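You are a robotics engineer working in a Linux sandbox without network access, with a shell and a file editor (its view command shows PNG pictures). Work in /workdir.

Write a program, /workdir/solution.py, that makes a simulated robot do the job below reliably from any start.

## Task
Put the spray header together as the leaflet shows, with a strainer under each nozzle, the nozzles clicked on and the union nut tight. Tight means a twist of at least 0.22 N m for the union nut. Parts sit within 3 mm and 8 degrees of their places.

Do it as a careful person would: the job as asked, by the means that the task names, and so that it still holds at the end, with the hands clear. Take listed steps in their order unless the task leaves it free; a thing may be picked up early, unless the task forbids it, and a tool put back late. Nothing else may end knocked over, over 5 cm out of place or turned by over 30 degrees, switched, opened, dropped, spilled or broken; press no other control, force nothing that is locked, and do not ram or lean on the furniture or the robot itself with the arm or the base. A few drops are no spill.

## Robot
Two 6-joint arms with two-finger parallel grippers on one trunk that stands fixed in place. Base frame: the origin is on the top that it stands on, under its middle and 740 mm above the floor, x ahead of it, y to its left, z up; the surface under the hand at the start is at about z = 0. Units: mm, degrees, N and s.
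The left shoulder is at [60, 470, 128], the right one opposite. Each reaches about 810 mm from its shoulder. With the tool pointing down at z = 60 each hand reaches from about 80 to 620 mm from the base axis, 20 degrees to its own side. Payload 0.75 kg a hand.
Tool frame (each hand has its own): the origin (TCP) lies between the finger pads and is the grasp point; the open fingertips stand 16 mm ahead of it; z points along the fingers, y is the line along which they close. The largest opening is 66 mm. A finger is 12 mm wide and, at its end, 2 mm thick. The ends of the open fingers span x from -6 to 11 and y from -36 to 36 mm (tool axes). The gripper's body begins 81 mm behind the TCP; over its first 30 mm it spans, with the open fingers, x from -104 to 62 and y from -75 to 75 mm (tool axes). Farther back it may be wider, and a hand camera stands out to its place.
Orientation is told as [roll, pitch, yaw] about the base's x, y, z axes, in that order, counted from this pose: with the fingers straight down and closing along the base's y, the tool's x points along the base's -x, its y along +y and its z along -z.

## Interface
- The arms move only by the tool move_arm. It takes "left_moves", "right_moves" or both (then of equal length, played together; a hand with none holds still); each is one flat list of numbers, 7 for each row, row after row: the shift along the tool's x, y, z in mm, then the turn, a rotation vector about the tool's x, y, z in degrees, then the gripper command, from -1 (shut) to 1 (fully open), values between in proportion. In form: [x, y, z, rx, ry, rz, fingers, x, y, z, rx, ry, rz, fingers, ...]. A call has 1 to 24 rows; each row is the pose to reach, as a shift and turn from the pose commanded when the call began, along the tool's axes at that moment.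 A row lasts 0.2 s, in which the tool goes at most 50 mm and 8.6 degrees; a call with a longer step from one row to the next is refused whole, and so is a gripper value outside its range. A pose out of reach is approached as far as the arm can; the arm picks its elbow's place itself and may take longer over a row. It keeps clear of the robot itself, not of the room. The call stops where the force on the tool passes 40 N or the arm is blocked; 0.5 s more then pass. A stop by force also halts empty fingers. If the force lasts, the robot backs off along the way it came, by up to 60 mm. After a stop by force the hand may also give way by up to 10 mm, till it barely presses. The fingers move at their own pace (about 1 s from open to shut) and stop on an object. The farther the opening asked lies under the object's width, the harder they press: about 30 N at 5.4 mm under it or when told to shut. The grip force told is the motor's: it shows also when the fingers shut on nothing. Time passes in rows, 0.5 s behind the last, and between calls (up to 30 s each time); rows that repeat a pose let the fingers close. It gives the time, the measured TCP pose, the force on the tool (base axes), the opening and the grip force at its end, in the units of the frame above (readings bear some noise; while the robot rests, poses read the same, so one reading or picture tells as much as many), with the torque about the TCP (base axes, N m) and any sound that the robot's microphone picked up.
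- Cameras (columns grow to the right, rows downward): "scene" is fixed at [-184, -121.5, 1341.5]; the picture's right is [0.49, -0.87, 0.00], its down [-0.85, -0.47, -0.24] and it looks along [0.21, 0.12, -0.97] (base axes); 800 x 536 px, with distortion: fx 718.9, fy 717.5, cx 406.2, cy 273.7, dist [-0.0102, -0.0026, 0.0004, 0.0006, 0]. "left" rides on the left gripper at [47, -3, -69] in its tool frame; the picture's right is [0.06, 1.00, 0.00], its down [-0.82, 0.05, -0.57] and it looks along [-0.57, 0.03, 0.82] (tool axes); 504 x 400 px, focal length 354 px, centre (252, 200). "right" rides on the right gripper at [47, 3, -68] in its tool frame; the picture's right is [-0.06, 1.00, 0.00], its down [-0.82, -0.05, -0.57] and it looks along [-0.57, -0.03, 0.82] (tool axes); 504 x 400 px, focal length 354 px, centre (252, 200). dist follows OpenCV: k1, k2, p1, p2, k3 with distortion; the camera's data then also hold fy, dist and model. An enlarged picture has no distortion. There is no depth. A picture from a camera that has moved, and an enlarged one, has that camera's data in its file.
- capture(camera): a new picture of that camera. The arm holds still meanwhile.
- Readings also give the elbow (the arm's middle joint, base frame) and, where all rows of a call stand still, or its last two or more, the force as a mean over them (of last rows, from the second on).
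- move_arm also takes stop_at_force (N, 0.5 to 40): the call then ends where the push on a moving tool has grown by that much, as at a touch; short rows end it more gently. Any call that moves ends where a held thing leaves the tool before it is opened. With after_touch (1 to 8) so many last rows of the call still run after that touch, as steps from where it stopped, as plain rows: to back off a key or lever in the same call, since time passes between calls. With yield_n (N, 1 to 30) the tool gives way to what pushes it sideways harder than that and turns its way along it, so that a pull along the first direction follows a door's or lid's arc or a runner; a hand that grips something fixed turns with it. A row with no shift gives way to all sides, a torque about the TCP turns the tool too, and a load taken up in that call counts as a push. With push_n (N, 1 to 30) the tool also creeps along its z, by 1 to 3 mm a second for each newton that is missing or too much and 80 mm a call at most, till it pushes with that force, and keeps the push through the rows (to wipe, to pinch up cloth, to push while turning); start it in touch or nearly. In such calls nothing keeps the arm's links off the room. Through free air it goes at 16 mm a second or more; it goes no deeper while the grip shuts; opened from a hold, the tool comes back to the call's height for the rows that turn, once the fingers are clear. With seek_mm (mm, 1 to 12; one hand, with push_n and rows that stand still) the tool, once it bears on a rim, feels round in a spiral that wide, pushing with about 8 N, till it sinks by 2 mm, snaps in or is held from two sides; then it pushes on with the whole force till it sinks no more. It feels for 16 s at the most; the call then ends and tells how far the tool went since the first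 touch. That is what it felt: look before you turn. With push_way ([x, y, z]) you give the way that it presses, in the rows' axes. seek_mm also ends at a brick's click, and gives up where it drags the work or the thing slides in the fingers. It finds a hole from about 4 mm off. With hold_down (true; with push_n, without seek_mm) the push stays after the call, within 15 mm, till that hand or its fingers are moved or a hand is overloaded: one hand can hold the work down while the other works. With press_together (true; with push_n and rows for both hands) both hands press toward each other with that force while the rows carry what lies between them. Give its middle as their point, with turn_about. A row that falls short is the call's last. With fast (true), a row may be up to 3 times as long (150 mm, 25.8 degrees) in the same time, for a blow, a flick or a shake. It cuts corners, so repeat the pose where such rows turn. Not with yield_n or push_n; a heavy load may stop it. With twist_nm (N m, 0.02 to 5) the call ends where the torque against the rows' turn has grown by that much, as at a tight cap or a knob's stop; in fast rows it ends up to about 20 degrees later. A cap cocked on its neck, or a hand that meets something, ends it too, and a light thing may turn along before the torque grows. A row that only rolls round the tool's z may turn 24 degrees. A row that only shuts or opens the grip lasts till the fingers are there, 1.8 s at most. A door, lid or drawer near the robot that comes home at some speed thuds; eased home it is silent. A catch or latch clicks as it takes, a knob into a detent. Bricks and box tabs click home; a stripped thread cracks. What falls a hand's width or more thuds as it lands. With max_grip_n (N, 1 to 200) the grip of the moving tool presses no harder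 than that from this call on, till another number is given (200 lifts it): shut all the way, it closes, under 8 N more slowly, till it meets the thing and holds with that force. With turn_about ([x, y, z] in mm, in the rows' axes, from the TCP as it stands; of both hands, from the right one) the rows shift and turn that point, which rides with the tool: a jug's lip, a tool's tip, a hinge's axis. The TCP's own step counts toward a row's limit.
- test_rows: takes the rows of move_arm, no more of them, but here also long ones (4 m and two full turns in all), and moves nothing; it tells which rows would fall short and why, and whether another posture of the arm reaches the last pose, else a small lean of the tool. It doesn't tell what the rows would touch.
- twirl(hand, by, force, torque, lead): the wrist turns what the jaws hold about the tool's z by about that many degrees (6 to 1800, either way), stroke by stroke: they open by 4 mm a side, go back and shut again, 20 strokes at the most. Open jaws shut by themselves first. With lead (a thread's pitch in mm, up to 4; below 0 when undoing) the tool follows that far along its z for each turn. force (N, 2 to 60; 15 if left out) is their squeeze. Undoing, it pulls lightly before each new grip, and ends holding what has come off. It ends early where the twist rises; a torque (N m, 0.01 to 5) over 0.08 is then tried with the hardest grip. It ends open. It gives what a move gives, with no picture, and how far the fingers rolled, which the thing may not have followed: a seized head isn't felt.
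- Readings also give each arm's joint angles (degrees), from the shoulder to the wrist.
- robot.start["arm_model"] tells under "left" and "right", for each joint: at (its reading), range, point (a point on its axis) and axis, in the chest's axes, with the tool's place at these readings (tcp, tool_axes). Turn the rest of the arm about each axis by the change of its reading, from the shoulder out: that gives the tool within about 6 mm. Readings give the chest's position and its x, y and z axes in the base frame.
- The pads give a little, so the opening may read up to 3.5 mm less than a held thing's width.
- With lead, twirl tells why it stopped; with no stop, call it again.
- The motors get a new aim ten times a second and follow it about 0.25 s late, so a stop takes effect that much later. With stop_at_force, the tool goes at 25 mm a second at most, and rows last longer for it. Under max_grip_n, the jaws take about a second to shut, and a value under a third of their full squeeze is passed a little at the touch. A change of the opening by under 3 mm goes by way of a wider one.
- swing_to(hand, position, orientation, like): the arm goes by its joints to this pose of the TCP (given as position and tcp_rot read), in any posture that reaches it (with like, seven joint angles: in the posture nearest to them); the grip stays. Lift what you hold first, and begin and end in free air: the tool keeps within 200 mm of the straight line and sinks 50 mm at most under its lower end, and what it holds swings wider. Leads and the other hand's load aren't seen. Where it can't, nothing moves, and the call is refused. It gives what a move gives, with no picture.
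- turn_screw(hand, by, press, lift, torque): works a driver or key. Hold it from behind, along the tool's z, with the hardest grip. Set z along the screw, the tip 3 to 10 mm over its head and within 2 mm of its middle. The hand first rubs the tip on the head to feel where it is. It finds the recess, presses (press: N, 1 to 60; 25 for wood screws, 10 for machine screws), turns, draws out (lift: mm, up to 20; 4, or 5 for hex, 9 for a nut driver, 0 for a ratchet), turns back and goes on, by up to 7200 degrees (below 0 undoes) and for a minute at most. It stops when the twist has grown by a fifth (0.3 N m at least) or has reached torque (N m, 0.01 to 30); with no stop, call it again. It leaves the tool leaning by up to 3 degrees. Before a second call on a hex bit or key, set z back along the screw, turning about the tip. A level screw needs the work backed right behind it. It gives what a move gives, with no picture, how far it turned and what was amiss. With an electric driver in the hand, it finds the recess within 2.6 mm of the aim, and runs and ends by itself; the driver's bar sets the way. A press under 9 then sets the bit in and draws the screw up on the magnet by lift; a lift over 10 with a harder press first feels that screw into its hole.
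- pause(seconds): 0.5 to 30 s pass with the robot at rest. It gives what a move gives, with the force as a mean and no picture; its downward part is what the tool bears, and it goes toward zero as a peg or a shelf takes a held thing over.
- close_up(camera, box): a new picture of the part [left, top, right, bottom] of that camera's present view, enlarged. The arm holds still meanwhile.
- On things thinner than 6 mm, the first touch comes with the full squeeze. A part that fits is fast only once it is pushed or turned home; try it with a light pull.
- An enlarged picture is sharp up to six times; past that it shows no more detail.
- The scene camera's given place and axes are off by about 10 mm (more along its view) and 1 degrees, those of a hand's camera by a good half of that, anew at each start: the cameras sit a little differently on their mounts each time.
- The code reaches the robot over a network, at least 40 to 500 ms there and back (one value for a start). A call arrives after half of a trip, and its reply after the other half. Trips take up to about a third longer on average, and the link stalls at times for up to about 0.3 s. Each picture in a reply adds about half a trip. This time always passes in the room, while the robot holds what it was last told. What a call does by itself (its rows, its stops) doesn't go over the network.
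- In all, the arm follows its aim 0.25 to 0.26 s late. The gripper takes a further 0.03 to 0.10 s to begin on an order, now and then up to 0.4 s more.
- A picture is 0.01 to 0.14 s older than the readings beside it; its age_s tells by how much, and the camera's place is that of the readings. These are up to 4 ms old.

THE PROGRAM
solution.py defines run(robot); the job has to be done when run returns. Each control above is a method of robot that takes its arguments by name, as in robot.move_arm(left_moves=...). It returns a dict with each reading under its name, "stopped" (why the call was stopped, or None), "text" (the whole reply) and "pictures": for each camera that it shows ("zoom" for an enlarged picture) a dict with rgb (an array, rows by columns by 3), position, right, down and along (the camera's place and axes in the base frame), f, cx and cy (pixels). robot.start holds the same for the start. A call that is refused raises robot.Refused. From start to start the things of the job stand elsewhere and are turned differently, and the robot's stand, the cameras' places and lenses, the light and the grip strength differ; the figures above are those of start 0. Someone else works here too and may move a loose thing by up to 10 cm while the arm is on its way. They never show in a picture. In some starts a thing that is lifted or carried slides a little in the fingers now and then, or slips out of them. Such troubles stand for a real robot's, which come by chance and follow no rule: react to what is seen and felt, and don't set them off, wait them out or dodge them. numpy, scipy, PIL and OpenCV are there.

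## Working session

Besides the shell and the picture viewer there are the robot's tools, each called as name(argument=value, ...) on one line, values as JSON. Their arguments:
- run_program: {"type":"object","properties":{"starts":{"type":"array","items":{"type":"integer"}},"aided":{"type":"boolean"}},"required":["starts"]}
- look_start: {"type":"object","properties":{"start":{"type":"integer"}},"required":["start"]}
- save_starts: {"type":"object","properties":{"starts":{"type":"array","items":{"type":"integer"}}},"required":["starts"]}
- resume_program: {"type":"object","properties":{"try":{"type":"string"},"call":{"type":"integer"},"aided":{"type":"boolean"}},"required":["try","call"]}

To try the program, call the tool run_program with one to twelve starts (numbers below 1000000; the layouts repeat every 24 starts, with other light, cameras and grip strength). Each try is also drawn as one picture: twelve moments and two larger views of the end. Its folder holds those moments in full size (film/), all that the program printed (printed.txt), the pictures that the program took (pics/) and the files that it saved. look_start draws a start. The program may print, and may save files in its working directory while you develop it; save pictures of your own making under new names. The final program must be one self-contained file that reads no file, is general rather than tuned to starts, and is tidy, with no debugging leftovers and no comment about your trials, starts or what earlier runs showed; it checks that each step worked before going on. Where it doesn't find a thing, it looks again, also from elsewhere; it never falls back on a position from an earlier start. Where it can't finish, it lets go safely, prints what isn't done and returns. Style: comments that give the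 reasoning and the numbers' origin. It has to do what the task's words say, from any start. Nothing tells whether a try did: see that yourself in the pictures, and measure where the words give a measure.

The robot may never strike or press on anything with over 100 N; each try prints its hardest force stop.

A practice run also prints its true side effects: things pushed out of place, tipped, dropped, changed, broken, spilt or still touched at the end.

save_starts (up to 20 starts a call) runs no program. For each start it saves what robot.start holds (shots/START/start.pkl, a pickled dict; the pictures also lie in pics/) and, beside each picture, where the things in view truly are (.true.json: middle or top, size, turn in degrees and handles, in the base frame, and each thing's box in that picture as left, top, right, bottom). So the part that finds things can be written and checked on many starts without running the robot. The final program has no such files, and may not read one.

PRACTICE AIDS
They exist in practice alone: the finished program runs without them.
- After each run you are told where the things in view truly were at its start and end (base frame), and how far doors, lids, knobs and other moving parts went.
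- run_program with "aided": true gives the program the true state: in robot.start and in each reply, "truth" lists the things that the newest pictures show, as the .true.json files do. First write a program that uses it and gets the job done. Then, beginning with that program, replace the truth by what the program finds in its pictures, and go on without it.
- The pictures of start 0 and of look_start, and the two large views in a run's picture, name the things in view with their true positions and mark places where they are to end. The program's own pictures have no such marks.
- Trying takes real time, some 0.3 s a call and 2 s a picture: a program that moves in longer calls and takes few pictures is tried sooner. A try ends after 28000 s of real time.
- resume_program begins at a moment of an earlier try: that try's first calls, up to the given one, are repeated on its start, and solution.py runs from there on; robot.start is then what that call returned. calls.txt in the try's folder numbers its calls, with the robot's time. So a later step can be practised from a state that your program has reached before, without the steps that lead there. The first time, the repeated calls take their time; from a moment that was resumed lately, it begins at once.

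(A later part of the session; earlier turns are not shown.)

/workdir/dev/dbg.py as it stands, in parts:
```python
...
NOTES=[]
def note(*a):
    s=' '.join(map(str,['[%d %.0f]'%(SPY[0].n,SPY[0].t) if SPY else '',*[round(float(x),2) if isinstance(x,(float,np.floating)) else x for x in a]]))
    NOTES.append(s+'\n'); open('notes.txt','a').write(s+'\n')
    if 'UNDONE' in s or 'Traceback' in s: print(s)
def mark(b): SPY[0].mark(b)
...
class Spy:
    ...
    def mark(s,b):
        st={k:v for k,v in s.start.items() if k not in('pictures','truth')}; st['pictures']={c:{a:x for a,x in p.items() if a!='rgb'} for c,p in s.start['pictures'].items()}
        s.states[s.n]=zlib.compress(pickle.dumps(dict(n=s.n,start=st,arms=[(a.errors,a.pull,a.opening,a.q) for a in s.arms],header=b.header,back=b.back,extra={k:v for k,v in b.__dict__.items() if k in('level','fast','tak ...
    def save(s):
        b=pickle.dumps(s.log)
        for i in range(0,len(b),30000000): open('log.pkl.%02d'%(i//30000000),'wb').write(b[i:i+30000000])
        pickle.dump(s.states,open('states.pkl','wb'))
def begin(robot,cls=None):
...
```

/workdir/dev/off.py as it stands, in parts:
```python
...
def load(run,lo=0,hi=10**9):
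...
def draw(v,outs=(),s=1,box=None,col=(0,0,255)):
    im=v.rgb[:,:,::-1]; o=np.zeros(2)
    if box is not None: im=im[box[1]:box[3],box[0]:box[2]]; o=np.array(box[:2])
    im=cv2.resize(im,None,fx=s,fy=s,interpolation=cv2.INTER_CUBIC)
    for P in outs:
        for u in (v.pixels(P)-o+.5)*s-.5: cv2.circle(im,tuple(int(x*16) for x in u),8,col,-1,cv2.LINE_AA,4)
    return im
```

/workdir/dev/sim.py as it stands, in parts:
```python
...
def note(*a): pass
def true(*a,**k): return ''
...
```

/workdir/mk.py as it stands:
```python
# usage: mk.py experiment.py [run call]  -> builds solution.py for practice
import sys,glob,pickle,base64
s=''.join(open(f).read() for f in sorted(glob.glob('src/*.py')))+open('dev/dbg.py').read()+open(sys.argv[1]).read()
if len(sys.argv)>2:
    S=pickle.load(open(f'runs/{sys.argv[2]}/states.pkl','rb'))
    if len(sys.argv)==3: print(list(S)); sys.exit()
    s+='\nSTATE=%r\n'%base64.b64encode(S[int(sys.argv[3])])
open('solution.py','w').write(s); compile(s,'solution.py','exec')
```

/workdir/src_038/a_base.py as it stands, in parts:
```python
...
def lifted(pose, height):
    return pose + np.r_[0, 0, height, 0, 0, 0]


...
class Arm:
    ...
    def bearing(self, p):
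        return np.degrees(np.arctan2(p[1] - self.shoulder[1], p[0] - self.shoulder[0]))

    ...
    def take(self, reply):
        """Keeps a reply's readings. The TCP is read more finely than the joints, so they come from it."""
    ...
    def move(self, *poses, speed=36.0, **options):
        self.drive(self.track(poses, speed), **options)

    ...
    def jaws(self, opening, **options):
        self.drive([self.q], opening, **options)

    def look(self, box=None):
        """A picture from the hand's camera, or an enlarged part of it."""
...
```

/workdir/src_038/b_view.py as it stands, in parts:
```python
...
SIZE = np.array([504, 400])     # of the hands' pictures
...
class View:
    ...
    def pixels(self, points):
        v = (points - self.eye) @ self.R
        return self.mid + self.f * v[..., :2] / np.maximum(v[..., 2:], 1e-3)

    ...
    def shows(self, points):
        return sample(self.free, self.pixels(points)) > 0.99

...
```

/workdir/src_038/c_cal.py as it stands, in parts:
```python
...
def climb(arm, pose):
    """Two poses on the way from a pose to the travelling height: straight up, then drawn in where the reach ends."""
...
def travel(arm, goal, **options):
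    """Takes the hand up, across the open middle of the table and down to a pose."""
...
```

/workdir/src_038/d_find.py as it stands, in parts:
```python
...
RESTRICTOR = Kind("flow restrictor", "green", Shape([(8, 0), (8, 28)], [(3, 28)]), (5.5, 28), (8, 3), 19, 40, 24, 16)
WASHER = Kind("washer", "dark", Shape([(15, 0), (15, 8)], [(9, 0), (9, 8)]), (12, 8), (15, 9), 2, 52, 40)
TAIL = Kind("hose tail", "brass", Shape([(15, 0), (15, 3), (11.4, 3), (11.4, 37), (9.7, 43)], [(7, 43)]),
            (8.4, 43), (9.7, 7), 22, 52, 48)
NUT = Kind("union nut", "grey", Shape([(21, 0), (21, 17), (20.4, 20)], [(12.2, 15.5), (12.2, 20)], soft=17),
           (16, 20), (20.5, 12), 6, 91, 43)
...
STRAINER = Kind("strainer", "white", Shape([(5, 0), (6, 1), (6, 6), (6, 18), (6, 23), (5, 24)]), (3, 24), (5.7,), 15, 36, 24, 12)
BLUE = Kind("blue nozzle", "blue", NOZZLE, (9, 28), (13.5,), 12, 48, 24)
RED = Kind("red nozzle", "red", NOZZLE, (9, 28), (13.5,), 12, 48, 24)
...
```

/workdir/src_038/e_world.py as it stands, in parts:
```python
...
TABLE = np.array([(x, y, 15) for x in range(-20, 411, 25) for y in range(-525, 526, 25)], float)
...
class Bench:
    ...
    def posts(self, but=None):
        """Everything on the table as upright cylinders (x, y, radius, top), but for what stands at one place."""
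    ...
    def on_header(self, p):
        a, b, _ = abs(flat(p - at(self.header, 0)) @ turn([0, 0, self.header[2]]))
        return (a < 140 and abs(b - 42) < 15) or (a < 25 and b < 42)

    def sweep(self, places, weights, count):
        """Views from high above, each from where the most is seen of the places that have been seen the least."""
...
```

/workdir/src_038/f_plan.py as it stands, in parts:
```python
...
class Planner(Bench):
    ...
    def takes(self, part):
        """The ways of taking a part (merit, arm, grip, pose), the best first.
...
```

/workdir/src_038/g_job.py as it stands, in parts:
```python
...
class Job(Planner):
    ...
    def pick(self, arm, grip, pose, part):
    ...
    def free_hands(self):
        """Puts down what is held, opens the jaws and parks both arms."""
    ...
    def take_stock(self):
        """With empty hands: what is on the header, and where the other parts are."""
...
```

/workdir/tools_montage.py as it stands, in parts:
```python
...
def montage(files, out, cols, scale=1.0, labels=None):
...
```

```bash
cd /workdir; export OMP_NUM_THREADS=1 OPENBLAS_NUM_THREADS=1; rm -f tmp/m.png; cat > dev/y1.py <<'E'
exec(open('/workdir/dev/off.py').read())
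ims=[];labs=[]
for run,lo,hi,p in (('038_start5373',141,260,(328,-38,13)),('038_start120032',293,420,(138,456,6))):
    arms,V,L=load(run,lo,hi); c=0
    for v in V:
        if v.shows(np.array(p,float)) and c<6:
            u=v.pixels(np.array(p,float)).astype(int); x,y=np.clip(u-50,0,SIZE-100)
            ims.append(draw(v,s=3,box=(x,y,x+100,y+100))); labs.append(f'{run[-4:]}:{v.n}'); c+=1
    print([t for t in V[-1].truth if t['tilt']>20])
montage(ims,'tmp/m.png',6,1,labs)
E
python3 dev/y1.py; cat tools_montage.py
```

```text
[{'name': 'hose tail', 'centre': [328.0, -38.0, 13.0], 'size': [30.0, 30.0, 43.0], 'yaw': 73.0, 'tilt': 95, 'foot_top_z': [-10.0, 36.0]}]
[{'name': 'jet strainer', 'centre': [138.0, 456.0, 6.0], 'size': [12.0, 12.0, 24.0], 'yaw': 47.0, 'tilt': 90, 'foot_top_z': [-1.0, 13.0]}]
import cv2, numpy as np, sys
def montage(files, out, cols, scale=1.0, labels=None):
    ims=[]
    for i,f in enumerate(files):
        im=cv2.imread(f) if isinstance(f,str) else f
        im=cv2.resize(im,None,fx=scale,fy=scale,interpolation=cv2.INTER_AREA if scale<1 else cv2.INTER_CUBIC)
        if labels: cv2.putText(im,str(labels[i]),(5,18),0,0.6,(0,255,255),2)
        ims.append(im)
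    h=max(i.shape[0] for i in ims); w=max(i.shape[1] for i in ims)
    rows=(len(ims)+cols-1)//cols
    M=np.zeros((rows*h,cols*w,3),np.uint8)
    for k,im in enumerate(ims):
        M[k//cols*h:k//cols*h+im.shape[0],k%cols*w:k%cols*w+im.shape[1]]=im
    cv2.imwrite(out,M)
if __name__=='__main__':
    import os
    montage(sys.argv[4:],sys.argv[1],int(sys.argv[2]),float(sys.argv[3]),[os.path.basename(f)[:-4] for f in sys.argv[4:]])
```

View /workdir/tmp/m.png

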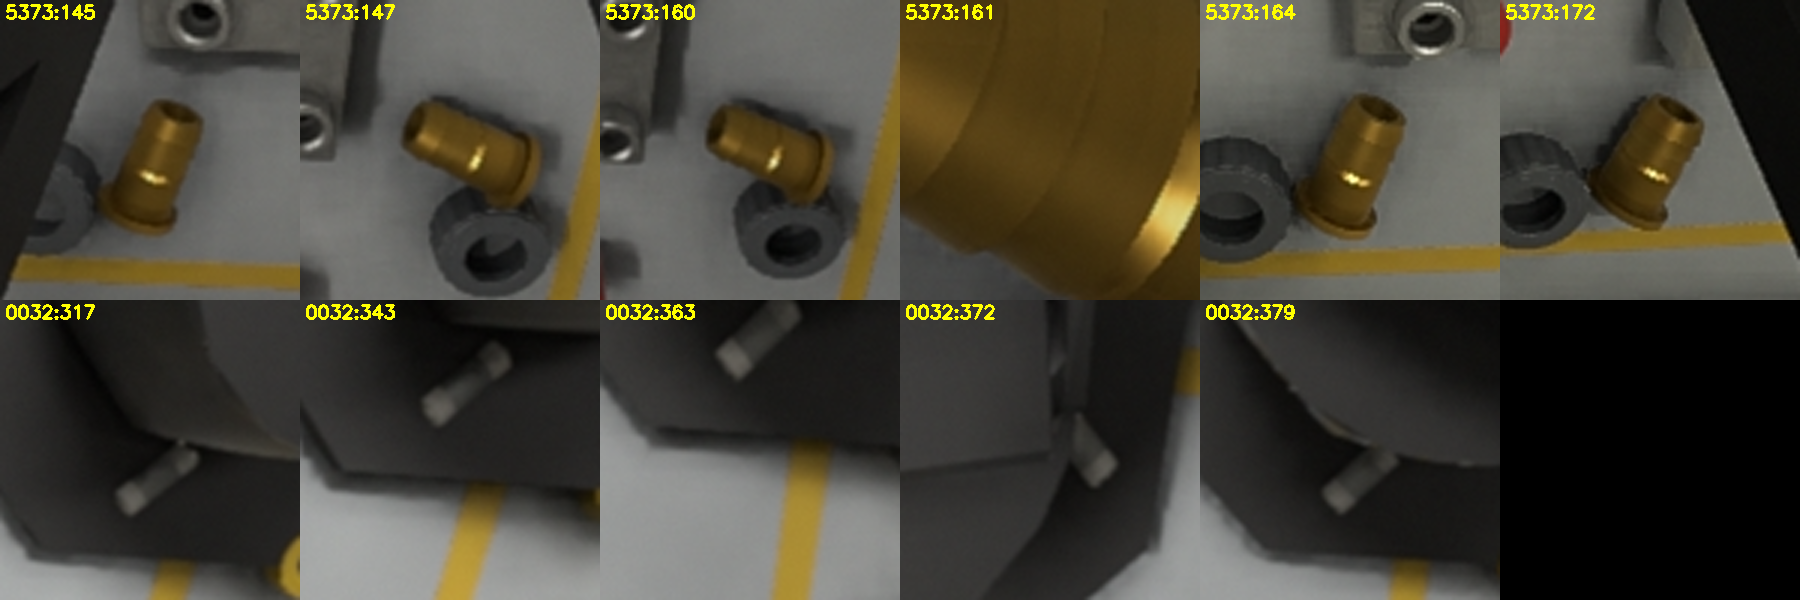

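```bash
cd /workdir; cat > dev/d1.py <<'E'
def run(robot):
    r,b=begin(robot,Job)
    try:
        b.take_stock(); mark(b)
        rng=np.random.default_rng(int(abs(b.header[0])*100))
        for kind in [NUT,TAIL,RESTRICTOR,WASHER,BLUE,RED,STRAINER,STRAINER,STRAINER,BLUE,RED]:
            try:
                ps=[p for p in b.parts if p.kind is kind and b.takes(p)]
                part=ps[rng.integers(len(ps))]
                _,arm,grip,pose=b.takes(part)[0]
                b.pick(arm,grip,pose,part)
                here=arm.pose(); top=climb(arm,here)[1]
                goal=np.r_[rng.uniform(170,300),rng.uniform(100,300)*arm.side,rng.choice([70,125]),0,rng.choice([0,20]),here[5]]
                while b.on_header(goal) or np.min(np.hypot(*(b.posts()[:,:2]-goal[:2]).T)-b.posts()[:,2])<25: goal[:2]=rng.uniform(120,320),rng.uniform(60,330)*arm.side
                goal[5]=arm.bearing(goal)+rng.uniform(-60,60)
                travel(arm,goal); arm.grip=None; arm.jaws(60); arm.take(r.pause(seconds=3)); arm.move(lifted(goal,100))
                arm.look(); note('DROP',kind.name,goal,[t for t in true() if t[2]>10])
            except Trouble as e:
                note('TROUBLE',e); b.free_hands()
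        b.free_hands(); mark(b)
        for v in b.sweep(TABLE,np.where((TABLE[:,0]>10)&(TABLE[:,0]<390)&(abs(TABLE[:,1])<400),1.0,0.1),16): pass
    except Exception: note(traceback.format_exc())
    finally:
        r.save(); open('notes.txt','w').write(''.join(NOTES))
E
python3 mk.py dev/d1.py
```

```text
(no output)
```

run_program(starts=[0,1,2,3,4,5], aided=true)

```text
start 0: the program ran to its end; ended at 172 s after 92 calls; force stops 0; side effects: union nut is still touched; picture: runs/039_start0/film.png
truly, at the start (base frame, mm): spray header middle [203.0, 62.0, 20.0], turned -108.0 degrees; jet strainer middle [61.0, 302.0, 16.0], turned 111.0 degrees; jet strainer middle [103.0, 318.0, 16.0], turned 111.0 degrees; jet strainer middle [144.0, 333.0, 16.0], turned 111.0 degrees; jet strainer middle [185.0, 349.0, 16.0], turned 111.0 degrees; jet strainer middle [77.0, 261.0, 16.0], turned 111.0 degrees; jet strainer middle [118.0, 277.0, 16.0], turned 111.0 degrees; jet strainer middle [159.0, 292.0, 16.0], turned 111.0 degrees; jet strainer middle [200.0, 308.0, 16.0], turned 111.0 degrees; flow restrictor middle [337.0, 173.0, 14.0], turned 127.0 degrees; sealing washer middle [336.0, 129.0, 4.0], turned 87.0 degrees; hose tail middle [352.0, 63.0, 22.0], turned 94.0 degrees; red nozzle middle [148.0, -133.0, 17.0], turned 99.0 degrees; blue nozzle middle [88.0, -191.0, 17.0], turned 85.0 degrees; blue nozzle middle [33.0, -217.0, 17.0], turned 105.0 degrees; red nozzle middle [223.0, -139.0, 17.0], turned 76.0 degrees
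truly, at the end (base frame, mm): spray header middle [203.0, 62.0, 20.0], turned -108.0 degrees; jet strainer middle [61.0, 302.0, 16.0], turned 111.0 degrees; jet strainer middle [103.0, 318.0, 16.0], turned 111.0 degrees; jet strainer middle [144.0, 333.0, 16.0], turned 111.0 degrees; jet strainer middle [185.0, 349.0, 16.0], turned 111.0 degrees; jet strainer middle [77.0, 261.0, 16.0], turned 111.0 degrees; jet strainer middle [118.0, 277.0, 16.0], turned 111.0 degrees; jet strainer middle [159.0, 292.0, 16.0], turned 111.0 degrees; jet strainer middle [200.0, 308.0, 16.0], turned 111.0 degrees; flow restrictor middle [337.0, 173.0, 14.0], turned 127.0 degrees; sealing washer middle [336.0, 129.0, 4.0], turned 87.0 degrees; hose tail middle [352.0, 63.0, 22.0], turned 94.0 degrees; red nozzle middle [148.0, -133.0, 17.0], turned 99.0 degrees; blue nozzle middle [88.0, -191.0, 17.0], turned 85.0 degrees; blue nozzle middle [33.0, -217.0, 17.0], turned 105.0 degrees; red nozzle middle [223.0, -139.0, 17.0], turned 76.0 degrees
[92 172] Traceback (most recent call last):
  File "solution.py", line 1620, in run
    while b.on_header(goal) or np.min(np.hypot(*(b.posts()[:,:2]-goal[:2]).T)-b.posts()[:,2])<25: goal[:2]=rng.uniform(120,320),rng.uniform(60,330)*arm.side
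          ~~~~~~~~~~~^^^^^^
  File "solution.py", line 1000, in on_header
    a, b, _ = abs(flat(p - at(self.header, 0)) @ turn([0, 0, self.header[2]]))
                       ~~^~~~~~~~~~~~~~~~~~~~
ValueError: operands could not be broadcast together with shapes (6,) (3,)

start 1: the program ran to its end; ended at 176 s after 92 calls; force stops 0; side effects: union nut is still touched; picture: runs/039_start1/film.png
truly, at the start (base frame, mm): spray header middle [174.0, 98.0, 20.0], turned -81.0 degrees; jet strainer middle [191.0, 390.0, 16.0], turned 68.0 degrees; jet strainer middle [231.0, 374.0, 16.0], turned 68.0 degrees; jet strainer middle [272.0, 357.0, 16.0], turned 68.0 degrees; jet strainer middle [313.0, 341.0, 16.0], turned 68.0 degrees; jet strainer middle [174.0, 349.0, 16.0], turned 68.0 degrees; jet strainer middle [215.0, 333.0, 16.0], turned 68.0 degrees; jet strainer middle [256.0, 317.0, 16.0], turned 68.0 degrees; jet strainer middle [297.0, 300.0, 16.0], turned 68.0 degrees; flow restrictor middle [374.0, 187.0, 14.0], turned 79.0 degrees; sealing washer middle [349.0, 145.0, 4.0], turned 92.0 degrees; hose tail middle [290.0, 114.0, 22.0], turned 106.0 degrees; red nozzle middle [52.0, -89.0, 17.0], turned 80.0 degrees; blue nozzle middle [288.0, -53.0, 17.0], turned 111.0 degrees; blue nozzle middle [101.0, -278.0, 17.0], turned 75.0 degrees; red nozzle middle [209.0, -129.0, 17.0], turned 65.0 degrees
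truly, at the end (base frame, mm): spray header middle [174.0, 98.0, 20.0], turned -81.0 degrees; jet strainer middle [191.0, 390.0, 16.0], turned 68.0 degrees; jet strainer middle [231.0, 374.0, 16.0], turned 68.0 degrees; jet strainer middle [272.0, 357.0, 16.0], turned 68.0 degrees; jet strainer middle [313.0, 341.0, 16.0], turned 68.0 degrees; jet strainer middle [174.0, 349.0, 16.0], turned 68.0 degrees; jet strainer middle [215.0, 333.0, 16.0], turned 68.0 degrees; jet strainer middle [256.0, 317.0, 16.0], turned 68.0 degrees; jet strainer middle [297.0, 300.0, 16.0], turned 68.0 degrees; sealing washer middle [349.0, 145.0, 4.0], turned 92.0 degrees; hose tail middle [290.0, 114.0, 22.0], turned 106.0 degrees; red nozzle middle [52.0, -89.0, 17.0], turned 80.0 degrees; blue nozzle middle [288.0, -53.0, 17.0], turned 111.0 degrees; blue nozzle middle [101.0, -278.0, 17.0], turned 75.0 degrees; red nozzle middle [209.0, -129.0, 17.0], turned 65.0 degrees; red nozzle middle [15.0, -171.0, 17.0], turned 61.0 degrees
[92 176] Traceback (most recent call last):
  File "solution.py", line 1620, in run
    while b.on_header(goal) or np.min(np.hypot(*(b.posts()[:,:2]-goal[:2]).T)-b.posts()[:,2])<25: goal[:2]=rng.uniform(120,320),rng.uniform(60,330)*arm.side
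          ~~~~~~~~~~~^^^^^^
  File "solution.py", line 1000, in on_header
    a, b, _ = abs(flat(p - at(self.header, 0)) @ turn([0, 0, self.header[2]]))
                       ~~^~~~~~~~~~~~~~~~~~~~
ValueError: operands could not be broadcast together with shapes (6,) (3,)

start 2: the program ran to its end; ended at 232 s after 107 calls; force stops 0; side effects: union nut is still touched; picture: runs/039_start2/film.png
truly, at the start (base frame, mm): spray header middle [188.0, 78.0, 20.0], turned -91.0 degrees; jet strainer middle [24.0, 341.0, 16.0], turned 96.0 degrees; jet strainer middle [68.0, 346.0, 16.0], turned 96.0 degrees; jet strainer middle [111.0, 351.0, 16.0], turned 96.0 degrees; jet strainer middle [155.0, 356.0, 16.0], turned 96.0 degrees; jet strainer middle [29.0, 297.0, 16.0], turned 96.0 degrees; jet strainer middle [72.0, 302.0, 16.0], turned 96.0 degrees; jet strainer middle [116.0, 307.0, 16.0], turned 96.0 degrees; jet strainer middle [160.0, 312.0, 16.0], turned 96.0 degrees; flow restrictor middle [276.0, 286.0, 14.0], turned 111.0 degrees; sealing washer middle [285.0, 107.0, 4.0], turned 109.0 degrees; hose tail middle [341.0, 44.0, 22.0], turned 84.0 degrees; red nozzle middle [69.0, -85.0, 17.0], turned 95.0 degrees; blue nozzle middle [136.0, -117.0, 17.0], turned 112.0 degrees; blue nozzle middle [68.0, -203.0, 17.0], turned 73.0 degrees; red nozzle middle [90.0, 7.0, 17.0], turned 62.0 degrees
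truly, at the end (base frame, mm): spray header middle [188.0, 78.0, 20.0], turned -91.0 degrees; jet strainer middle [24.0, 341.0, 16.0], turned 96.0 degrees; jet strainer middle [68.0, 346.0, 16.0], turned 96.0 degrees; jet strainer middle [111.0, 351.0, 16.0], turned 96.0 degrees; jet strainer middle [155.0, 356.0, 16.0], turned 96.0 degrees; jet strainer middle [29.0, 297.0, 16.0], turned 96.0 degrees; jet strainer middle [72.0, 302.0, 16.0], turned 96.0 degrees; jet strainer middle [116.0, 307.0, 16.0], turned 96.0 degrees; jet strainer middle [160.0, 312.0, 16.0], turned 96.0 degrees; flow restrictor middle [276.0, 286.0, 14.0], turned 111.0 degrees; sealing washer middle [285.0, 107.0, 4.0], turned 109.0 degrees; hose tail middle [341.0, 44.0, 22.0], turned 84.0 degrees; red nozzle middle [69.0, -85.0, 17.0], turned 95.0 degrees; blue nozzle middle [136.0, -117.0, 17.0], turned 112.0 degrees; blue nozzle middle [68.0, -203.0, 17.0], turned 73.0 degrees; red nozzle middle [90.0, 7.0, 17.0], turned 62.0 degrees
[107 232] Traceback (most recent call last):
  File "solution.py", line 1620, in run
    while b.on_header(goal) or np.min(np.hypot(*(b.posts()[:,:2]-goal[:2]).T)-b.posts()[:,2])<25: goal[:2]=rng.uniform(120,320),rng.uniform(60,330)*arm.side
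          ~~~~~~~~~~~^^^^^^
  File "solution.py", line 1000, in on_header
    a, b, _ = abs(flat(p - at(self.header, 0)) @ turn([0, 0, self.header[2]]))
                       ~~^~~~~~~~~~~~~~~~~~~~
ValueError: operands could not be broadcast together with shapes (6,) (3,)

start 3: the program ran to its end; ended at 177 s after 97 calls; force stops 0; side effects: union nut is still touched; picture: runs/039_start3/film.png
truly, at the start (base frame, mm): spray header middle [199.0, 21.0, 20.0], turned -100.0 degrees; jet strainer middle [214.0, 309.0, 16.0], turned 109.0 degrees; jet strainer middle [255.0, 323.0, 16.0], turned 109.0 degrees; jet strainer middle [297.0, 337.0, 16.0], turned 109.0 degrees; jet strainer middle [339.0, 352.0, 16.0], turned 109.0 degrees; jet strainer middle [228.0, 267.0, 16.0], turned 109.0 degrees; jet strainer middle [270.0, 282.0, 16.0], turned 109.0 degrees; jet strainer middle [311.0, 296.0, 16.0], turned 109.0 degrees; jet strainer middle [353.0, 310.0, 16.0], turned 109.0 degrees; flow restrictor middle [309.0, 117.0, 14.0], turned 93.0 degrees; sealing washer middle [338.0, 73.0, 4.0], turned 89.0 degrees; hose tail middle [341.0, 14.0, 22.0], turned 64.0 degrees; red nozzle middle [76.0, -61.0, 17.0], turned 60.0 degrees; blue nozzle middle [219.0, -229.0, 17.0], turned 93.0 degrees; blue nozzle middle [164.0, -165.0, 17.0], turned 64.0 degrees; red nozzle middle [228.0, -183.0, 17.0], turned 92.0 degrees
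truly, at the end (base frame, mm): spray header middle [199.0, 21.0, 20.0], turned -100.0 degrees; jet strainer middle [214.0, 309.0, 16.0], turned 109.0 degrees; jet strainer middle [255.0, 323.0, 16.0], turned 109.0 degrees; jet strainer middle [297.0, 337.0, 16.0], turned 109.0 degrees; jet strainer middle [339.0, 352.0, 16.0], turned 109.0 degrees; jet strainer middle [228.0, 267.0, 16.0], turned 109.0 degrees; jet strainer middle [270.0, 282.0, 16.0], turned 109.0 degrees; jet strainer middle [311.0, 296.0, 16.0], turned 109.0 degrees; jet strainer middle [353.0, 310.0, 16.0], turned 109.0 degrees; flow restrictor middle [309.0, 117.0, 14.0], turned 93.0 degrees; sealing washer middle [338.0, 73.0, 4.0], turned 89.0 degrees; hose tail middle [341.0, 14.0, 22.0], turned 64.0 degrees; red nozzle middle [76.0, -61.0, 17.0], turned 60.0 degrees; blue nozzle middle [219.0, -229.0, 17.0], turned 93.0 degrees; blue nozzle middle [164.0, -165.0, 17.0], turned 64.0 degrees; red nozzle middle [228.0, -183.0, 17.0], turned 92.0 degrees
[97 177] Traceback (most recent call last):
  File "solution.py", line 1620, in run
    while b.on_header(goal) or np.min(np.hypot(*(b.posts()[:,:2]-goal[:2]).T)-b.posts()[:,2])<25: goal[:2]=rng.uniform(120,320),rng.uniform(60,330)*arm.side
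          ~~~~~~~~~~~^^^^^^
  File "solution.py", line 1000, in on_header
    a, b, _ = abs(flat(p - at(self.header, 0)) @ turn([0, 0, self.header[2]]))
                       ~~^~~~~~~~~~~~~~~~~~~~
ValueError: operands could not be broadcast together with shapes (6,) (3,)

start 4: the program ran to its end; ended at 219 s after 114 calls; force stops 0; side effects: union nut is still touched; picture: runs/039_start4/film.png
truly, at the start (base frame, mm): spray header middle [193.0, -113.0, 20.0], turned -67.0 degrees; jet strainer middle [78.0, 152.0, 16.0], turned 117.0 degrees; jet strainer middle [118.0, 171.0, 16.0], turned 117.0 degrees; jet strainer middle [157.0, 191.0, 16.0], turned 117.0 degrees; jet strainer middle [196.0, 211.0, 16.0], turned 117.0 degrees; jet strainer middle [98.0, 112.0, 16.0], turned 117.0 degrees; jet strainer middle [138.0, 132.0, 16.0], turned 117.0 degrees; jet strainer middle [177.0, 152.0, 16.0], turned 117.0 degrees; jet strainer middle [216.0, 172.0, 16.0], turned 117.0 degrees; flow restrictor middle [354.0, -29.0, 14.0], turned 75.0 degrees; sealing washer middle [339.0, -83.0, 4.0], turned 104.0 degrees; hose tail middle [340.0, -150.0, 22.0], turned 83.0 degrees; red nozzle middle [144.0, -300.0, 17.0], turned 79.0 degrees; blue nozzle middle [213.0, -387.0, 17.0], turned 91.0 degrees; blue nozzle middle [82.0, -338.0, 17.0], turned 119.0 degrees; red nozzle middle [230.0, -328.0, 17.0], turned 91.0 degrees
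truly, at the end (base frame, mm): spray header middle [193.0, -113.0, 20.0], turned -67.0 degrees; jet strainer middle [78.0, 152.0, 16.0], turned 117.0 degrees; jet strainer middle [118.0, 171.0, 16.0], turned 117.0 degrees; jet strainer middle [157.0, 191.0, 16.0], turned 117.0 degrees; jet strainer middle [196.0, 211.0, 16.0], turned 117.0 degrees; jet strainer middle [98.0, 112.0, 16.0], turned 117.0 degrees; jet strainer middle [138.0, 132.0, 16.0], turned 117.0 degrees; jet strainer middle [177.0, 152.0, 16.0], turned 117.0 degrees; jet strainer middle [216.0, 172.0, 16.0], turned 117.0 degrees; flow restrictor middle [354.0, -29.0, 14.0], turned 75.0 degrees; sealing washer middle [339.0, -83.0, 4.0], turned 104.0 degrees; hose tail middle [340.0, -150.0, 22.0], turned 83.0 degrees; red nozzle middle [144.0, -300.0, 17.0], turned 79.0 degrees; blue nozzle middle [213.0, -387.0, 17.0], turned 91.0 degrees; blue nozzle middle [82.0, -338.0, 17.0], turned 119.0 degrees; red nozzle middle [230.0, -328.0, 17.0], turned 91.0 degrees
[114 219] Traceback (most recent call last):
  File "solution.py", line 1620, in run
    while b.on_header(goal) or np.min(np.hypot(*(b.posts()[:,:2]-goal[:2]).T)-b.posts()[:,2])<25: goal[:2]=rng.uniform(120,320),rng.uniform(60,330)*arm.side
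          ~~~~~~~~~~~^^^^^^
  File "solution.py", line 1000, in on_header
    a, b, _ = abs(flat(p - at(self.header, 0)) @ turn([0, 0, self.header[2]]))
                       ~~^~~~~~~~~~~~~~~~~~~~
ValueError: operands could not be broadcast together with shapes (6,) (3,)

start 5: the program ran to its end; ended at 178 s after 92 calls; force stops 0; side effects: union nut is still touched; picture: runs/039_start5/film.png
truly, at the start (base frame, mm): spray header middle [237.0, 103.0, 20.0], turned -92.0 degrees; jet strainer middle [141.0, 382.0, 16.0], turned 82.0 degrees; jet strainer middle [185.0, 376.0, 16.0], turned 82.0 degrees; jet strainer middle [228.0, 370.0, 16.0], turned 82.0 degrees; jet strainer middle [272.0, 363.0, 16.0], turned 82.0 degrees; jet strainer middle [135.0, 339.0, 16.0], turned 82.0 degrees; jet strainer middle [178.0, 332.0, 16.0], turned 82.0 degrees; jet strainer middle [222.0, 326.0, 16.0], turned 82.0 degrees; jet strainer middle [266.0, 320.0, 16.0], turned 82.0 degrees; flow restrictor middle [357.0, 196.0, 14.0], turned 98.0 degrees; sealing washer middle [343.0, 145.0, 4.0], turned 63.0 degrees; hose tail middle [336.0, 30.0, 22.0], turned 95.0 degrees; red nozzle middle [82.0, -139.0, 17.0], turned 98.0 degrees; blue nozzle middle [140.0, -66.0, 17.0], turned 72.0 degrees; blue nozzle middle [156.0, -243.0, 17.0], turned 85.0 degrees; red nozzle middle [210.0, -147.0, 17.0], turned 121.0 degrees
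truly, at the end (base frame, mm): spray header middle [237.0, 103.0, 20.0], turned -92.0 degrees; jet strainer middle [141.0, 382.0, 16.0], turned 82.0 degrees; jet strainer middle [185.0, 376.0, 16.0], turned 82.0 degrees; jet strainer middle [228.0, 370.0, 16.0], turned 82.0 degrees; jet strainer middle [272.0, 363.0, 16.0], turned 82.0 degrees; jet strainer middle [135.0, 339.0, 16.0], turned 82.0 degrees; jet strainer middle [178.0, 332.0, 16.0], turned 82.0 degrees; jet strainer middle [222.0, 326.0, 16.0], turned 82.0 degrees; jet strainer middle [266.0, 320.0, 16.0], turned 82.0 degrees; flow restrictor middle [357.0, 196.0, 14.0], turned 98.0 degrees; sealing washer middle [343.0, 145.0, 4.0], turned 63.0 degrees; hose tail middle [336.0, 30.0, 22.0], turned 95.0 degrees; red nozzle middle [82.0, -139.0, 17.0], turned 98.0 degrees; blue nozzle middle [140.0, -66.0, 17.0], turned 72.0 degrees; blue nozzle middle [156.0, -243.0, 17.0], turned 85.0 degrees; red nozzle middle [210.0, -147.0, 17.0], turned 121.0 degrees
[92 178] Traceback (most recent call last):
  File "solution.py", line 1620, in run
    while b.on_header(goal) or np.min(np.hypot(*(b.posts()[:,:2]-goal[:2]).T)-b.posts()[:,2])<25: goal[:2]=rng.uniform(120,320),rng.uniform(60,330)*arm.side
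          ~~~~~~~~~~~^^^^^^
  File "solution.py", line 1000, in on_header
    a, b, _ = abs(flat(p - at(self.header, 0)) @ turn([0, 0, self.header[2]]))
                       ~~^~~~~~~~~~~~~~~~~~~~
ValueError: operands could not be broadcast together with shapes (6,) (3,)
```

```bash
cd /workdir; sed -i 's/b.on_header(goal) /b.on_header(goal[:3]) /' dev/d1.py; sed -i "s/if 'UNDONE' in s or 'Traceback' in s: print(s)/if 'UNDONE' in s or 'Traceback' in s: print(s[:12],s[-160:])/" dev/dbg.py; python3 mk.py dev/d1.py
```

```text
(no output)
```

run_program(starts=[0,1,2,3,4,5], aided=true)

```text
start 0: the program ran to its end; ended at 552 s after 399 calls; force stops 0; side effects: none; picture: runs/040_start0/film.png
truly, at the start (base frame, mm): spray header middle [203.0, 62.0, 20.0], turned -108.0 degrees; jet strainer middle [61.0, 302.0, 16.0], turned 111.0 degrees; jet strainer middle [103.0, 318.0, 16.0], turned 111.0 degrees; jet strainer middle [144.0, 333.0, 16.0], turned 111.0 degrees; jet strainer middle [185.0, 349.0, 16.0], turned 111.0 degrees; jet strainer middle [77.0, 261.0, 16.0], turned 111.0 degrees; jet strainer middle [118.0, 277.0, 16.0], turned 111.0 degrees; jet strainer middle [159.0, 292.0, 16.0], turned 111.0 degrees; jet strainer middle [200.0, 308.0, 16.0], turned 111.0 degrees; flow restrictor middle [337.0, 173.0, 14.0], turned 127.0 degrees; sealing washer middle [336.0, 129.0, 4.0], turned 87.0 degrees; hose tail middle [352.0, 63.0, 22.0], turned 94.0 degrees; red nozzle middle [148.0, -133.0, 17.0], turned 99.0 degrees; blue nozzle middle [88.0, -191.0, 17.0], turned 85.0 degrees; blue nozzle middle [33.0, -217.0, 17.0], turned 105.0 degrees; red nozzle middle [223.0, -139.0, 17.0], turned 76.0 degrees
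truly, at the end (base frame, mm): spray header middle [203.0, 62.0, 20.0], turned -108.0 degrees; jet strainer middle [59.0, 308.0, 16.0], turned 111.0 degrees; jet strainer middle [100.0, 324.0, 16.0], turned 111.0 degrees; jet strainer middle [157.0, 299.0, 16.0], turned 101.0 degrees; jet strainer middle [182.0, 355.0, 16.0], turned 111.0 degrees; jet strainer middle [218.0, 348.0, 6.0], turned 18.0 degrees; jet strainer middle [116.0, 283.0, 16.0], turned 111.0 degrees; jet strainer middle [205.0, 272.0, 6.0], turned 142.0 degrees; jet strainer middle [198.0, 314.0, 16.0], turned 111.0 degrees; flow restrictor middle [223.0, 257.0, 8.0], turned 138.0 degrees; sealing washer middle [129.0, 173.0, 4.0], turned 145.0 degrees; hose tail middle [257.0, 268.0, 13.0], turned 162.0 degrees; red nozzle middle [137.0, -132.0, 17.0], turned 89.0 degrees; blue nozzle middle [-4.0, -94.0, 14.0], turned 35.0 degrees; blue nozzle middle [33.0, -217.0, 17.0], turned 105.0 degrees; red nozzle middle [173.0, -144.0, 17.0], turned 33.0 degrees

start 1: the program ran to its end; ended at 560 s after 348 calls; force stops 1, the hardest at 40 N; side effects: none; picture: runs/040_start1/film.png
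truly, at the start (base frame, mm): spray header middle [174.0, 98.0, 20.0], turned -81.0 degrees; jet strainer middle [191.0, 390.0, 16.0], turned 68.0 degrees; jet strainer middle [231.0, 374.0, 16.0], turned 68.0 degrees; jet strainer middle [272.0, 357.0, 16.0], turned 68.0 degrees; jet strainer middle [313.0, 341.0, 16.0], turned 68.0 degrees; jet strainer middle [174.0, 349.0, 16.0], turned 68.0 degrees; jet strainer middle [215.0, 333.0, 16.0], turned 68.0 degrees; jet strainer middle [256.0, 317.0, 16.0], turned 68.0 degrees; jet strainer middle [297.0, 300.0, 16.0], turned 68.0 degrees; flow restrictor middle [374.0, 187.0, 14.0], turned 79.0 degrees; sealing washer middle [349.0, 145.0, 4.0], turned 92.0 degrees; hose tail middle [290.0, 114.0, 22.0], turned 106.0 degrees; red nozzle middle [52.0, -89.0, 17.0], turned 80.0 degrees; blue nozzle middle [288.0, -53.0, 17.0], turned 111.0 degrees; blue nozzle middle [101.0, -278.0, 17.0], turned 75.0 degrees; red nozzle middle [209.0, -129.0, 17.0], turned 65.0 degrees
truly, at the end (base frame, mm): spray header middle [174.0, 98.0, 20.0], turned -81.0 degrees; jet strainer middle [148.0, 300.0, 6.0], turned 61.0 degrees; jet strainer middle [230.0, 376.0, 16.0], turned 67.0 degrees; jet strainer middle [271.0, 359.0, 16.0], turned 67.0 degrees; jet strainer middle [311.0, 342.0, 16.0], turned 67.0 degrees; jet strainer middle [405.0, 235.0, 6.0], turned 104.0 degrees; jet strainer middle [213.0, 335.0, 16.0], turned 67.0 degrees; jet strainer middle [254.0, 319.0, 16.0], turned 67.0 degrees; jet strainer middle [294.0, 301.0, 16.0], turned 67.0 degrees; flow restrictor middle [230.0, 227.0, 8.0], turned 9.0 degrees; sealing washer middle [253.0, 298.0, 17.0], turned -60.0 degrees; hose tail middle [270.0, 220.0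, 13.0], turned -10.0 degrees; red nozzle middle [52.0, -89.0, 17.0], turned 80.0 degrees; blue nozzle middle [288.0, -53.0, 17.0], turned 111.0 degrees; blue nozzle middle [101.0, -278.0, 17.0], turned 75.0 degrees; red nozzle middle [204.0, -229.0, 17.0], turned 82.0 degrees

start 2: the program ran to its end; ended at 735 s after 582 calls; force stops 0; side effects: none; picture: runs/040_start2/film.png
truly, at the start (base frame, mm): spray header middle [188.0, 78.0, 20.0], turned -91.0 degrees; jet strainer middle [24.0, 341.0, 16.0], turned 96.0 degrees; jet strainer middle [68.0, 346.0, 16.0], turned 96.0 degrees; jet strainer middle [111.0, 351.0, 16.0], turned 96.0 degrees; jet strainer middle [155.0, 356.0, 16.0], turned 96.0 degrees; jet strainer middle [29.0, 297.0, 16.0], turned 96.0 degrees; jet strainer middle [72.0, 302.0, 16.0], turned 96.0 degrees; jet strainer middle [116.0, 307.0, 16.0], turned 96.0 degrees; jet strainer middle [160.0, 312.0, 16.0], turned 96.0 degrees; flow restrictor middle [276.0, 286.0, 14.0], turned 111.0 degrees; sealing washer middle [285.0, 107.0, 4.0], turned 109.0 degrees; hose tail middle [341.0, 44.0, 22.0], turned 84.0 degrees; red nozzle middle [69.0, -85.0, 17.0], turned 95.0 degrees; blue nozzle middle [136.0, -117.0, 17.0], turned 112.0 degrees; blue nozzle middle [68.0, -203.0, 17.0], turned 73.0 degrees; red nozzle middle [90.0, 7.0, 17.0], turned 62.0 degrees
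truly, at the end (base frame, mm): spray header middle [188.0, 78.0, 20.0], turned -91.0 degrees; jet strainer middle [25.0, 348.0, 16.0], turned 94.0 degrees; jet strainer middle [69.0, 351.0, 16.0], turned 94.0 degrees; jet strainer middle [113.0, 355.0, 16.0], turned 94.0 degrees; jet strainer middle [157.0, 358.0, 16.0], turned 94.0 degrees; jet strainer middle [345.0, 236.0, 6.0], turned -161.0 degrees; jet strainer middle [305.0, 317.0, 6.0], turned -112.0 degrees; jet strainer middle [160.0, 314.0, 16.0], turned 94.0 degrees; hose tail middle [337.0, 73.0, 13.0], turned -15.0 degrees; red nozzle middle [45.0, -81.0, 17.0], turned 88.0 degrees; blue nozzle middle [374.0, -207.0, 14.0], turned 141.0 degrees; blue nozzle middle [113.0, -16.0, 14.0], turned 174.0 degrees; red nozzle middle [89.0, 8.0, 17.0], turned 63.0 degrees; red nozzle middle [182.0, -134.0, 17.0], turned 114.0 degrees; blue nozzle middle [226.0, -285.0, 17.0], turned 127.0 degrees; blue nozzle middle [286.0, -157.0, 17.0], turned 31.0 degrees

start 3: the program ran to its end; ended at 574 s after 306 calls; force stops 0; side effects: none; picture: runs/040_start3/film.png
truly, at the start (base frame, mm): spray header middle [199.0, 21.0, 20.0], turned -100.0 degrees; jet strainer middle [214.0, 309.0, 16.0], turned 109.0 degrees; jet strainer middle [255.0, 323.0, 16.0], turned 109.0 degrees; jet strainer middle [297.0, 337.0, 16.0], turned 109.0 degrees; jet strainer middle [339.0, 352.0, 16.0], turned 109.0 degrees; jet strainer middle [228.0, 267.0, 16.0], turned 109.0 degrees; jet strainer middle [270.0, 282.0, 16.0], turned 109.0 degrees; jet strainer middle [311.0, 296.0, 16.0], turned 109.0 degrees; jet strainer middle [353.0, 310.0, 16.0], turned 109.0 degrees; flow restrictor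 middle [309.0, 117.0, 14.0], turned 93.0 degrees; sealing washer middle [338.0, 73.0, 4.0], turned 89.0 degrees; hose tail middle [341.0, 14.0, 22.0], turned 64.0 degrees; red nozzle middle [76.0, -61.0, 17.0], turned 60.0 degrees; blue nozzle middle [219.0, -229.0, 17.0], turned 93.0 degrees; blue nozzle middle [164.0, -165.0, 17.0], turned 64.0 degrees; red nozzle middle [228.0, -183.0, 17.0], turned 92.0 degrees
truly, at the end (base frame, mm): spray header middle [199.0, 21.0, 20.0], turned -100.0 degrees; jet strainer middle [208.0, 312.0, 16.0], turned 110.0 degrees; jet strainer middle [250.0, 326.0, 16.0], turned 110.0 degrees; jet strainer middle [291.0, 341.0, 16.0], turned 110.0 degrees; jet strainer middle [223.0, 270.0, 16.0], turned 110.0 degrees; jet strainer middle [82.0, 379.0, 6.0], turned 41.0 degrees; jet strainer middle [273.0, 204.0, 6.0], turned -144.0 degrees; jet strainer middle [131.0, 263.0, 6.0], turned 74.0 degrees; flow restrictor middle [147.0, 321.0, 8.0], turned -140.0 degrees; sealing washer middle [136.0, 234.0, 4.0], turned -169.0 degrees; hose tail middle [84.0, -46.0, 13.0], turned 162.0 degrees; red nozzle middle [72.0, -83.0, 17.0], turned 22.0 degrees; blue nozzle middle [259.0, -303.0, 17.0], turned 36.0 degrees; blue nozzle middle [164.0, -165.0, 17.0], turned 64.0 degrees; red nozzle middle [-1.0, -317.0, 17.0], turned 53.0 degrees; red nozzle middle [69.0, -114.0, 17.0], turned 108.0 degrees

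start 4: the program ran to its end; ended at 575 s after 361 calls; force stops 0; side effects: none; picture: runs/040_start4/film.png
truly, at the start (base frame, mm): spray header middle [193.0, -113.0, 20.0], turned -67.0 degrees; jet strainer middle [78.0, 152.0, 16.0], turned 117.0 degrees; jet strainer middle [118.0, 171.0, 16.0], turned 117.0 degrees; jet strainer middle [157.0, 191.0, 16.0], turned 117.0 degrees; jet strainer middle [196.0, 211.0, 16.0], turned 117.0 degrees; jet strainer middle [98.0, 112.0, 16.0], turned 117.0 degrees; jet strainer middle [138.0, 132.0, 16.0], turned 117.0 degrees; jet strainer middle [177.0, 152.0, 16.0], turned 117.0 degrees; jet strainer middle [216.0, 172.0, 16.0], turned 117.0 degrees; flow restrictor middle [354.0, -29.0, 14.0], turned 75.0 degrees; sealing washer middle [339.0, -83.0, 4.0], turned 104.0 degrees; hose tail middle [340.0, -150.0, 22.0], turned 83.0 degrees; red nozzle middle [144.0, -300.0, 17.0], turned 79.0 degrees; blue nozzle middle [213.0, -387.0, 17.0], turned 91.0 degrees; blue nozzle middle [82.0, -338.0, 17.0], turned 119.0 degrees; red nozzle middle [230.0, -328.0, 17.0], turned 91.0 degrees
truly, at the end (base frame, mm): spray header middle [193.0, -113.0, 20.0], turned -67.0 degrees; jet strainer middle [77.0, 155.0, 16.0], turned 120.0 degrees; jet strainer middle [115.0, 177.0, 16.0], turned 120.0 degrees; jet strainer middle [156.0, 25.0, 6.0], turned -31.0 degrees; jet strainer middle [197.0, 107.0, 6.0], turned 119.0 degrees; jet strainer middle [99.0, 117.0, 16.0], turned 120.0 degrees; jet strainer middle [137.0, 139.0, 16.0], turned 120.0 degrees; jet strainer middle [162.0, 268.0, 6.0], turned 117.0 degrees; jet strainer middle [214.0, 182.0, 16.0], turned 120.0 degrees; flow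 restrictor middle [385.0, -284.0, 8.0], turned 1.0 degrees; sealing washer middle [132.0, -188.0, 4.0], turned 4.0 degrees; hose tail middle [237.0, -303.0, 22.0], turned 66.0 degrees; red nozzle middle [143.0, -299.0, 17.0], turned 79.0 degrees; blue nozzle middle [186.0, -285.0, 14.0], turned 154.0 degrees; blue nozzle middle [381.0, -218.0, 17.0], turned -154.0 degrees; red nozzle middle [220.0, -353.0, 17.0], turned -75.0 degrees

start 5: the program ran to its end; ended at 584 s after 406 calls; force stops 0; side effects: none; picture: runs/040_start5/film.png
truly, at the start (base frame, mm): spray header middle [237.0, 103.0, 20.0], turned -92.0 degrees; jet strainer middle [141.0, 382.0, 16.0], turned 82.0 degrees; jet strainer middle [185.0, 376.0, 16.0], turned 82.0 degrees; jet strainer middle [228.0, 370.0, 16.0], turned 82.0 degrees; jet strainer middle [272.0, 363.0, 16.0], turned 82.0 degrees; jet strainer middle [135.0, 339.0, 16.0], turned 82.0 degrees; jet strainer middle [178.0, 332.0, 16.0], turned 82.0 degrees; jet strainer middle [222.0, 326.0, 16.0], turned 82.0 degrees; jet strainer middle [266.0, 320.0, 16.0], turned 82.0 degrees; flow restrictor middle [357.0, 196.0, 14.0], turned 98.0 degrees; sealing washer middle [343.0, 145.0, 4.0], turned 63.0 degrees; hose tail middle [336.0, 30.0, 22.0], turned 95.0 degrees; red nozzle middle [82.0, -139.0, 17.0], turned 98.0 degrees; blue nozzle middle [140.0, -66.0, 17.0], turned 72.0 degrees; blue nozzle middle [156.0, -243.0, 17.0], turned 85.0 degrees; red nozzle middle [210.0, -147.0, 17.0], turned 121.0 degrees
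truly, at the end (base frame, mm): spray header middle [237.0, 103.0, 20.0], turned -92.0 degrees; jet strainer middle [138.0, 384.0, 16.0], turned 82.0 degrees; jet strainer middle [42.0, 221.0, 6.0], turned 63.0 degrees; jet strainer middle [174.0, 335.0, 17.0], turned 85.0 degrees; flow restrictor middle [84.0, 326.0, 8.0], turned -72.0 degrees; sealing washer middle [129.0, 218.0, 4.0], turned -147.0 degrees; hose tail middle [192.0, 323.0, 24.0], turned 5.0 degrees; red nozzle middle [206.0, -341.0, 14.0], turned -165.0 degrees; blue nozzle middle [140.0, -66.0, 17.0], turned 72.0 degrees; blue nozzle middle [142.0, -238.0, 17.0], turned 64.0 degrees; red nozzle middle [196.0, -151.0, 17.0], turned 97.0 degrees; red nozzle middle [146.0, -184.0, 17.0], turned 98.0 degrees; blue nozzle middle [254.0, -361.0, 17.0], turned 2.0 degrees; blue nozzle middle [220.0, -134.0, 17.0], turned -20.0 degrees; red nozzle middle [153.0, -309.0, 14.0], turned -56.0 degrees; union nut middle [241.0, -167.0, 10.0], turned -81.0 degrees
```

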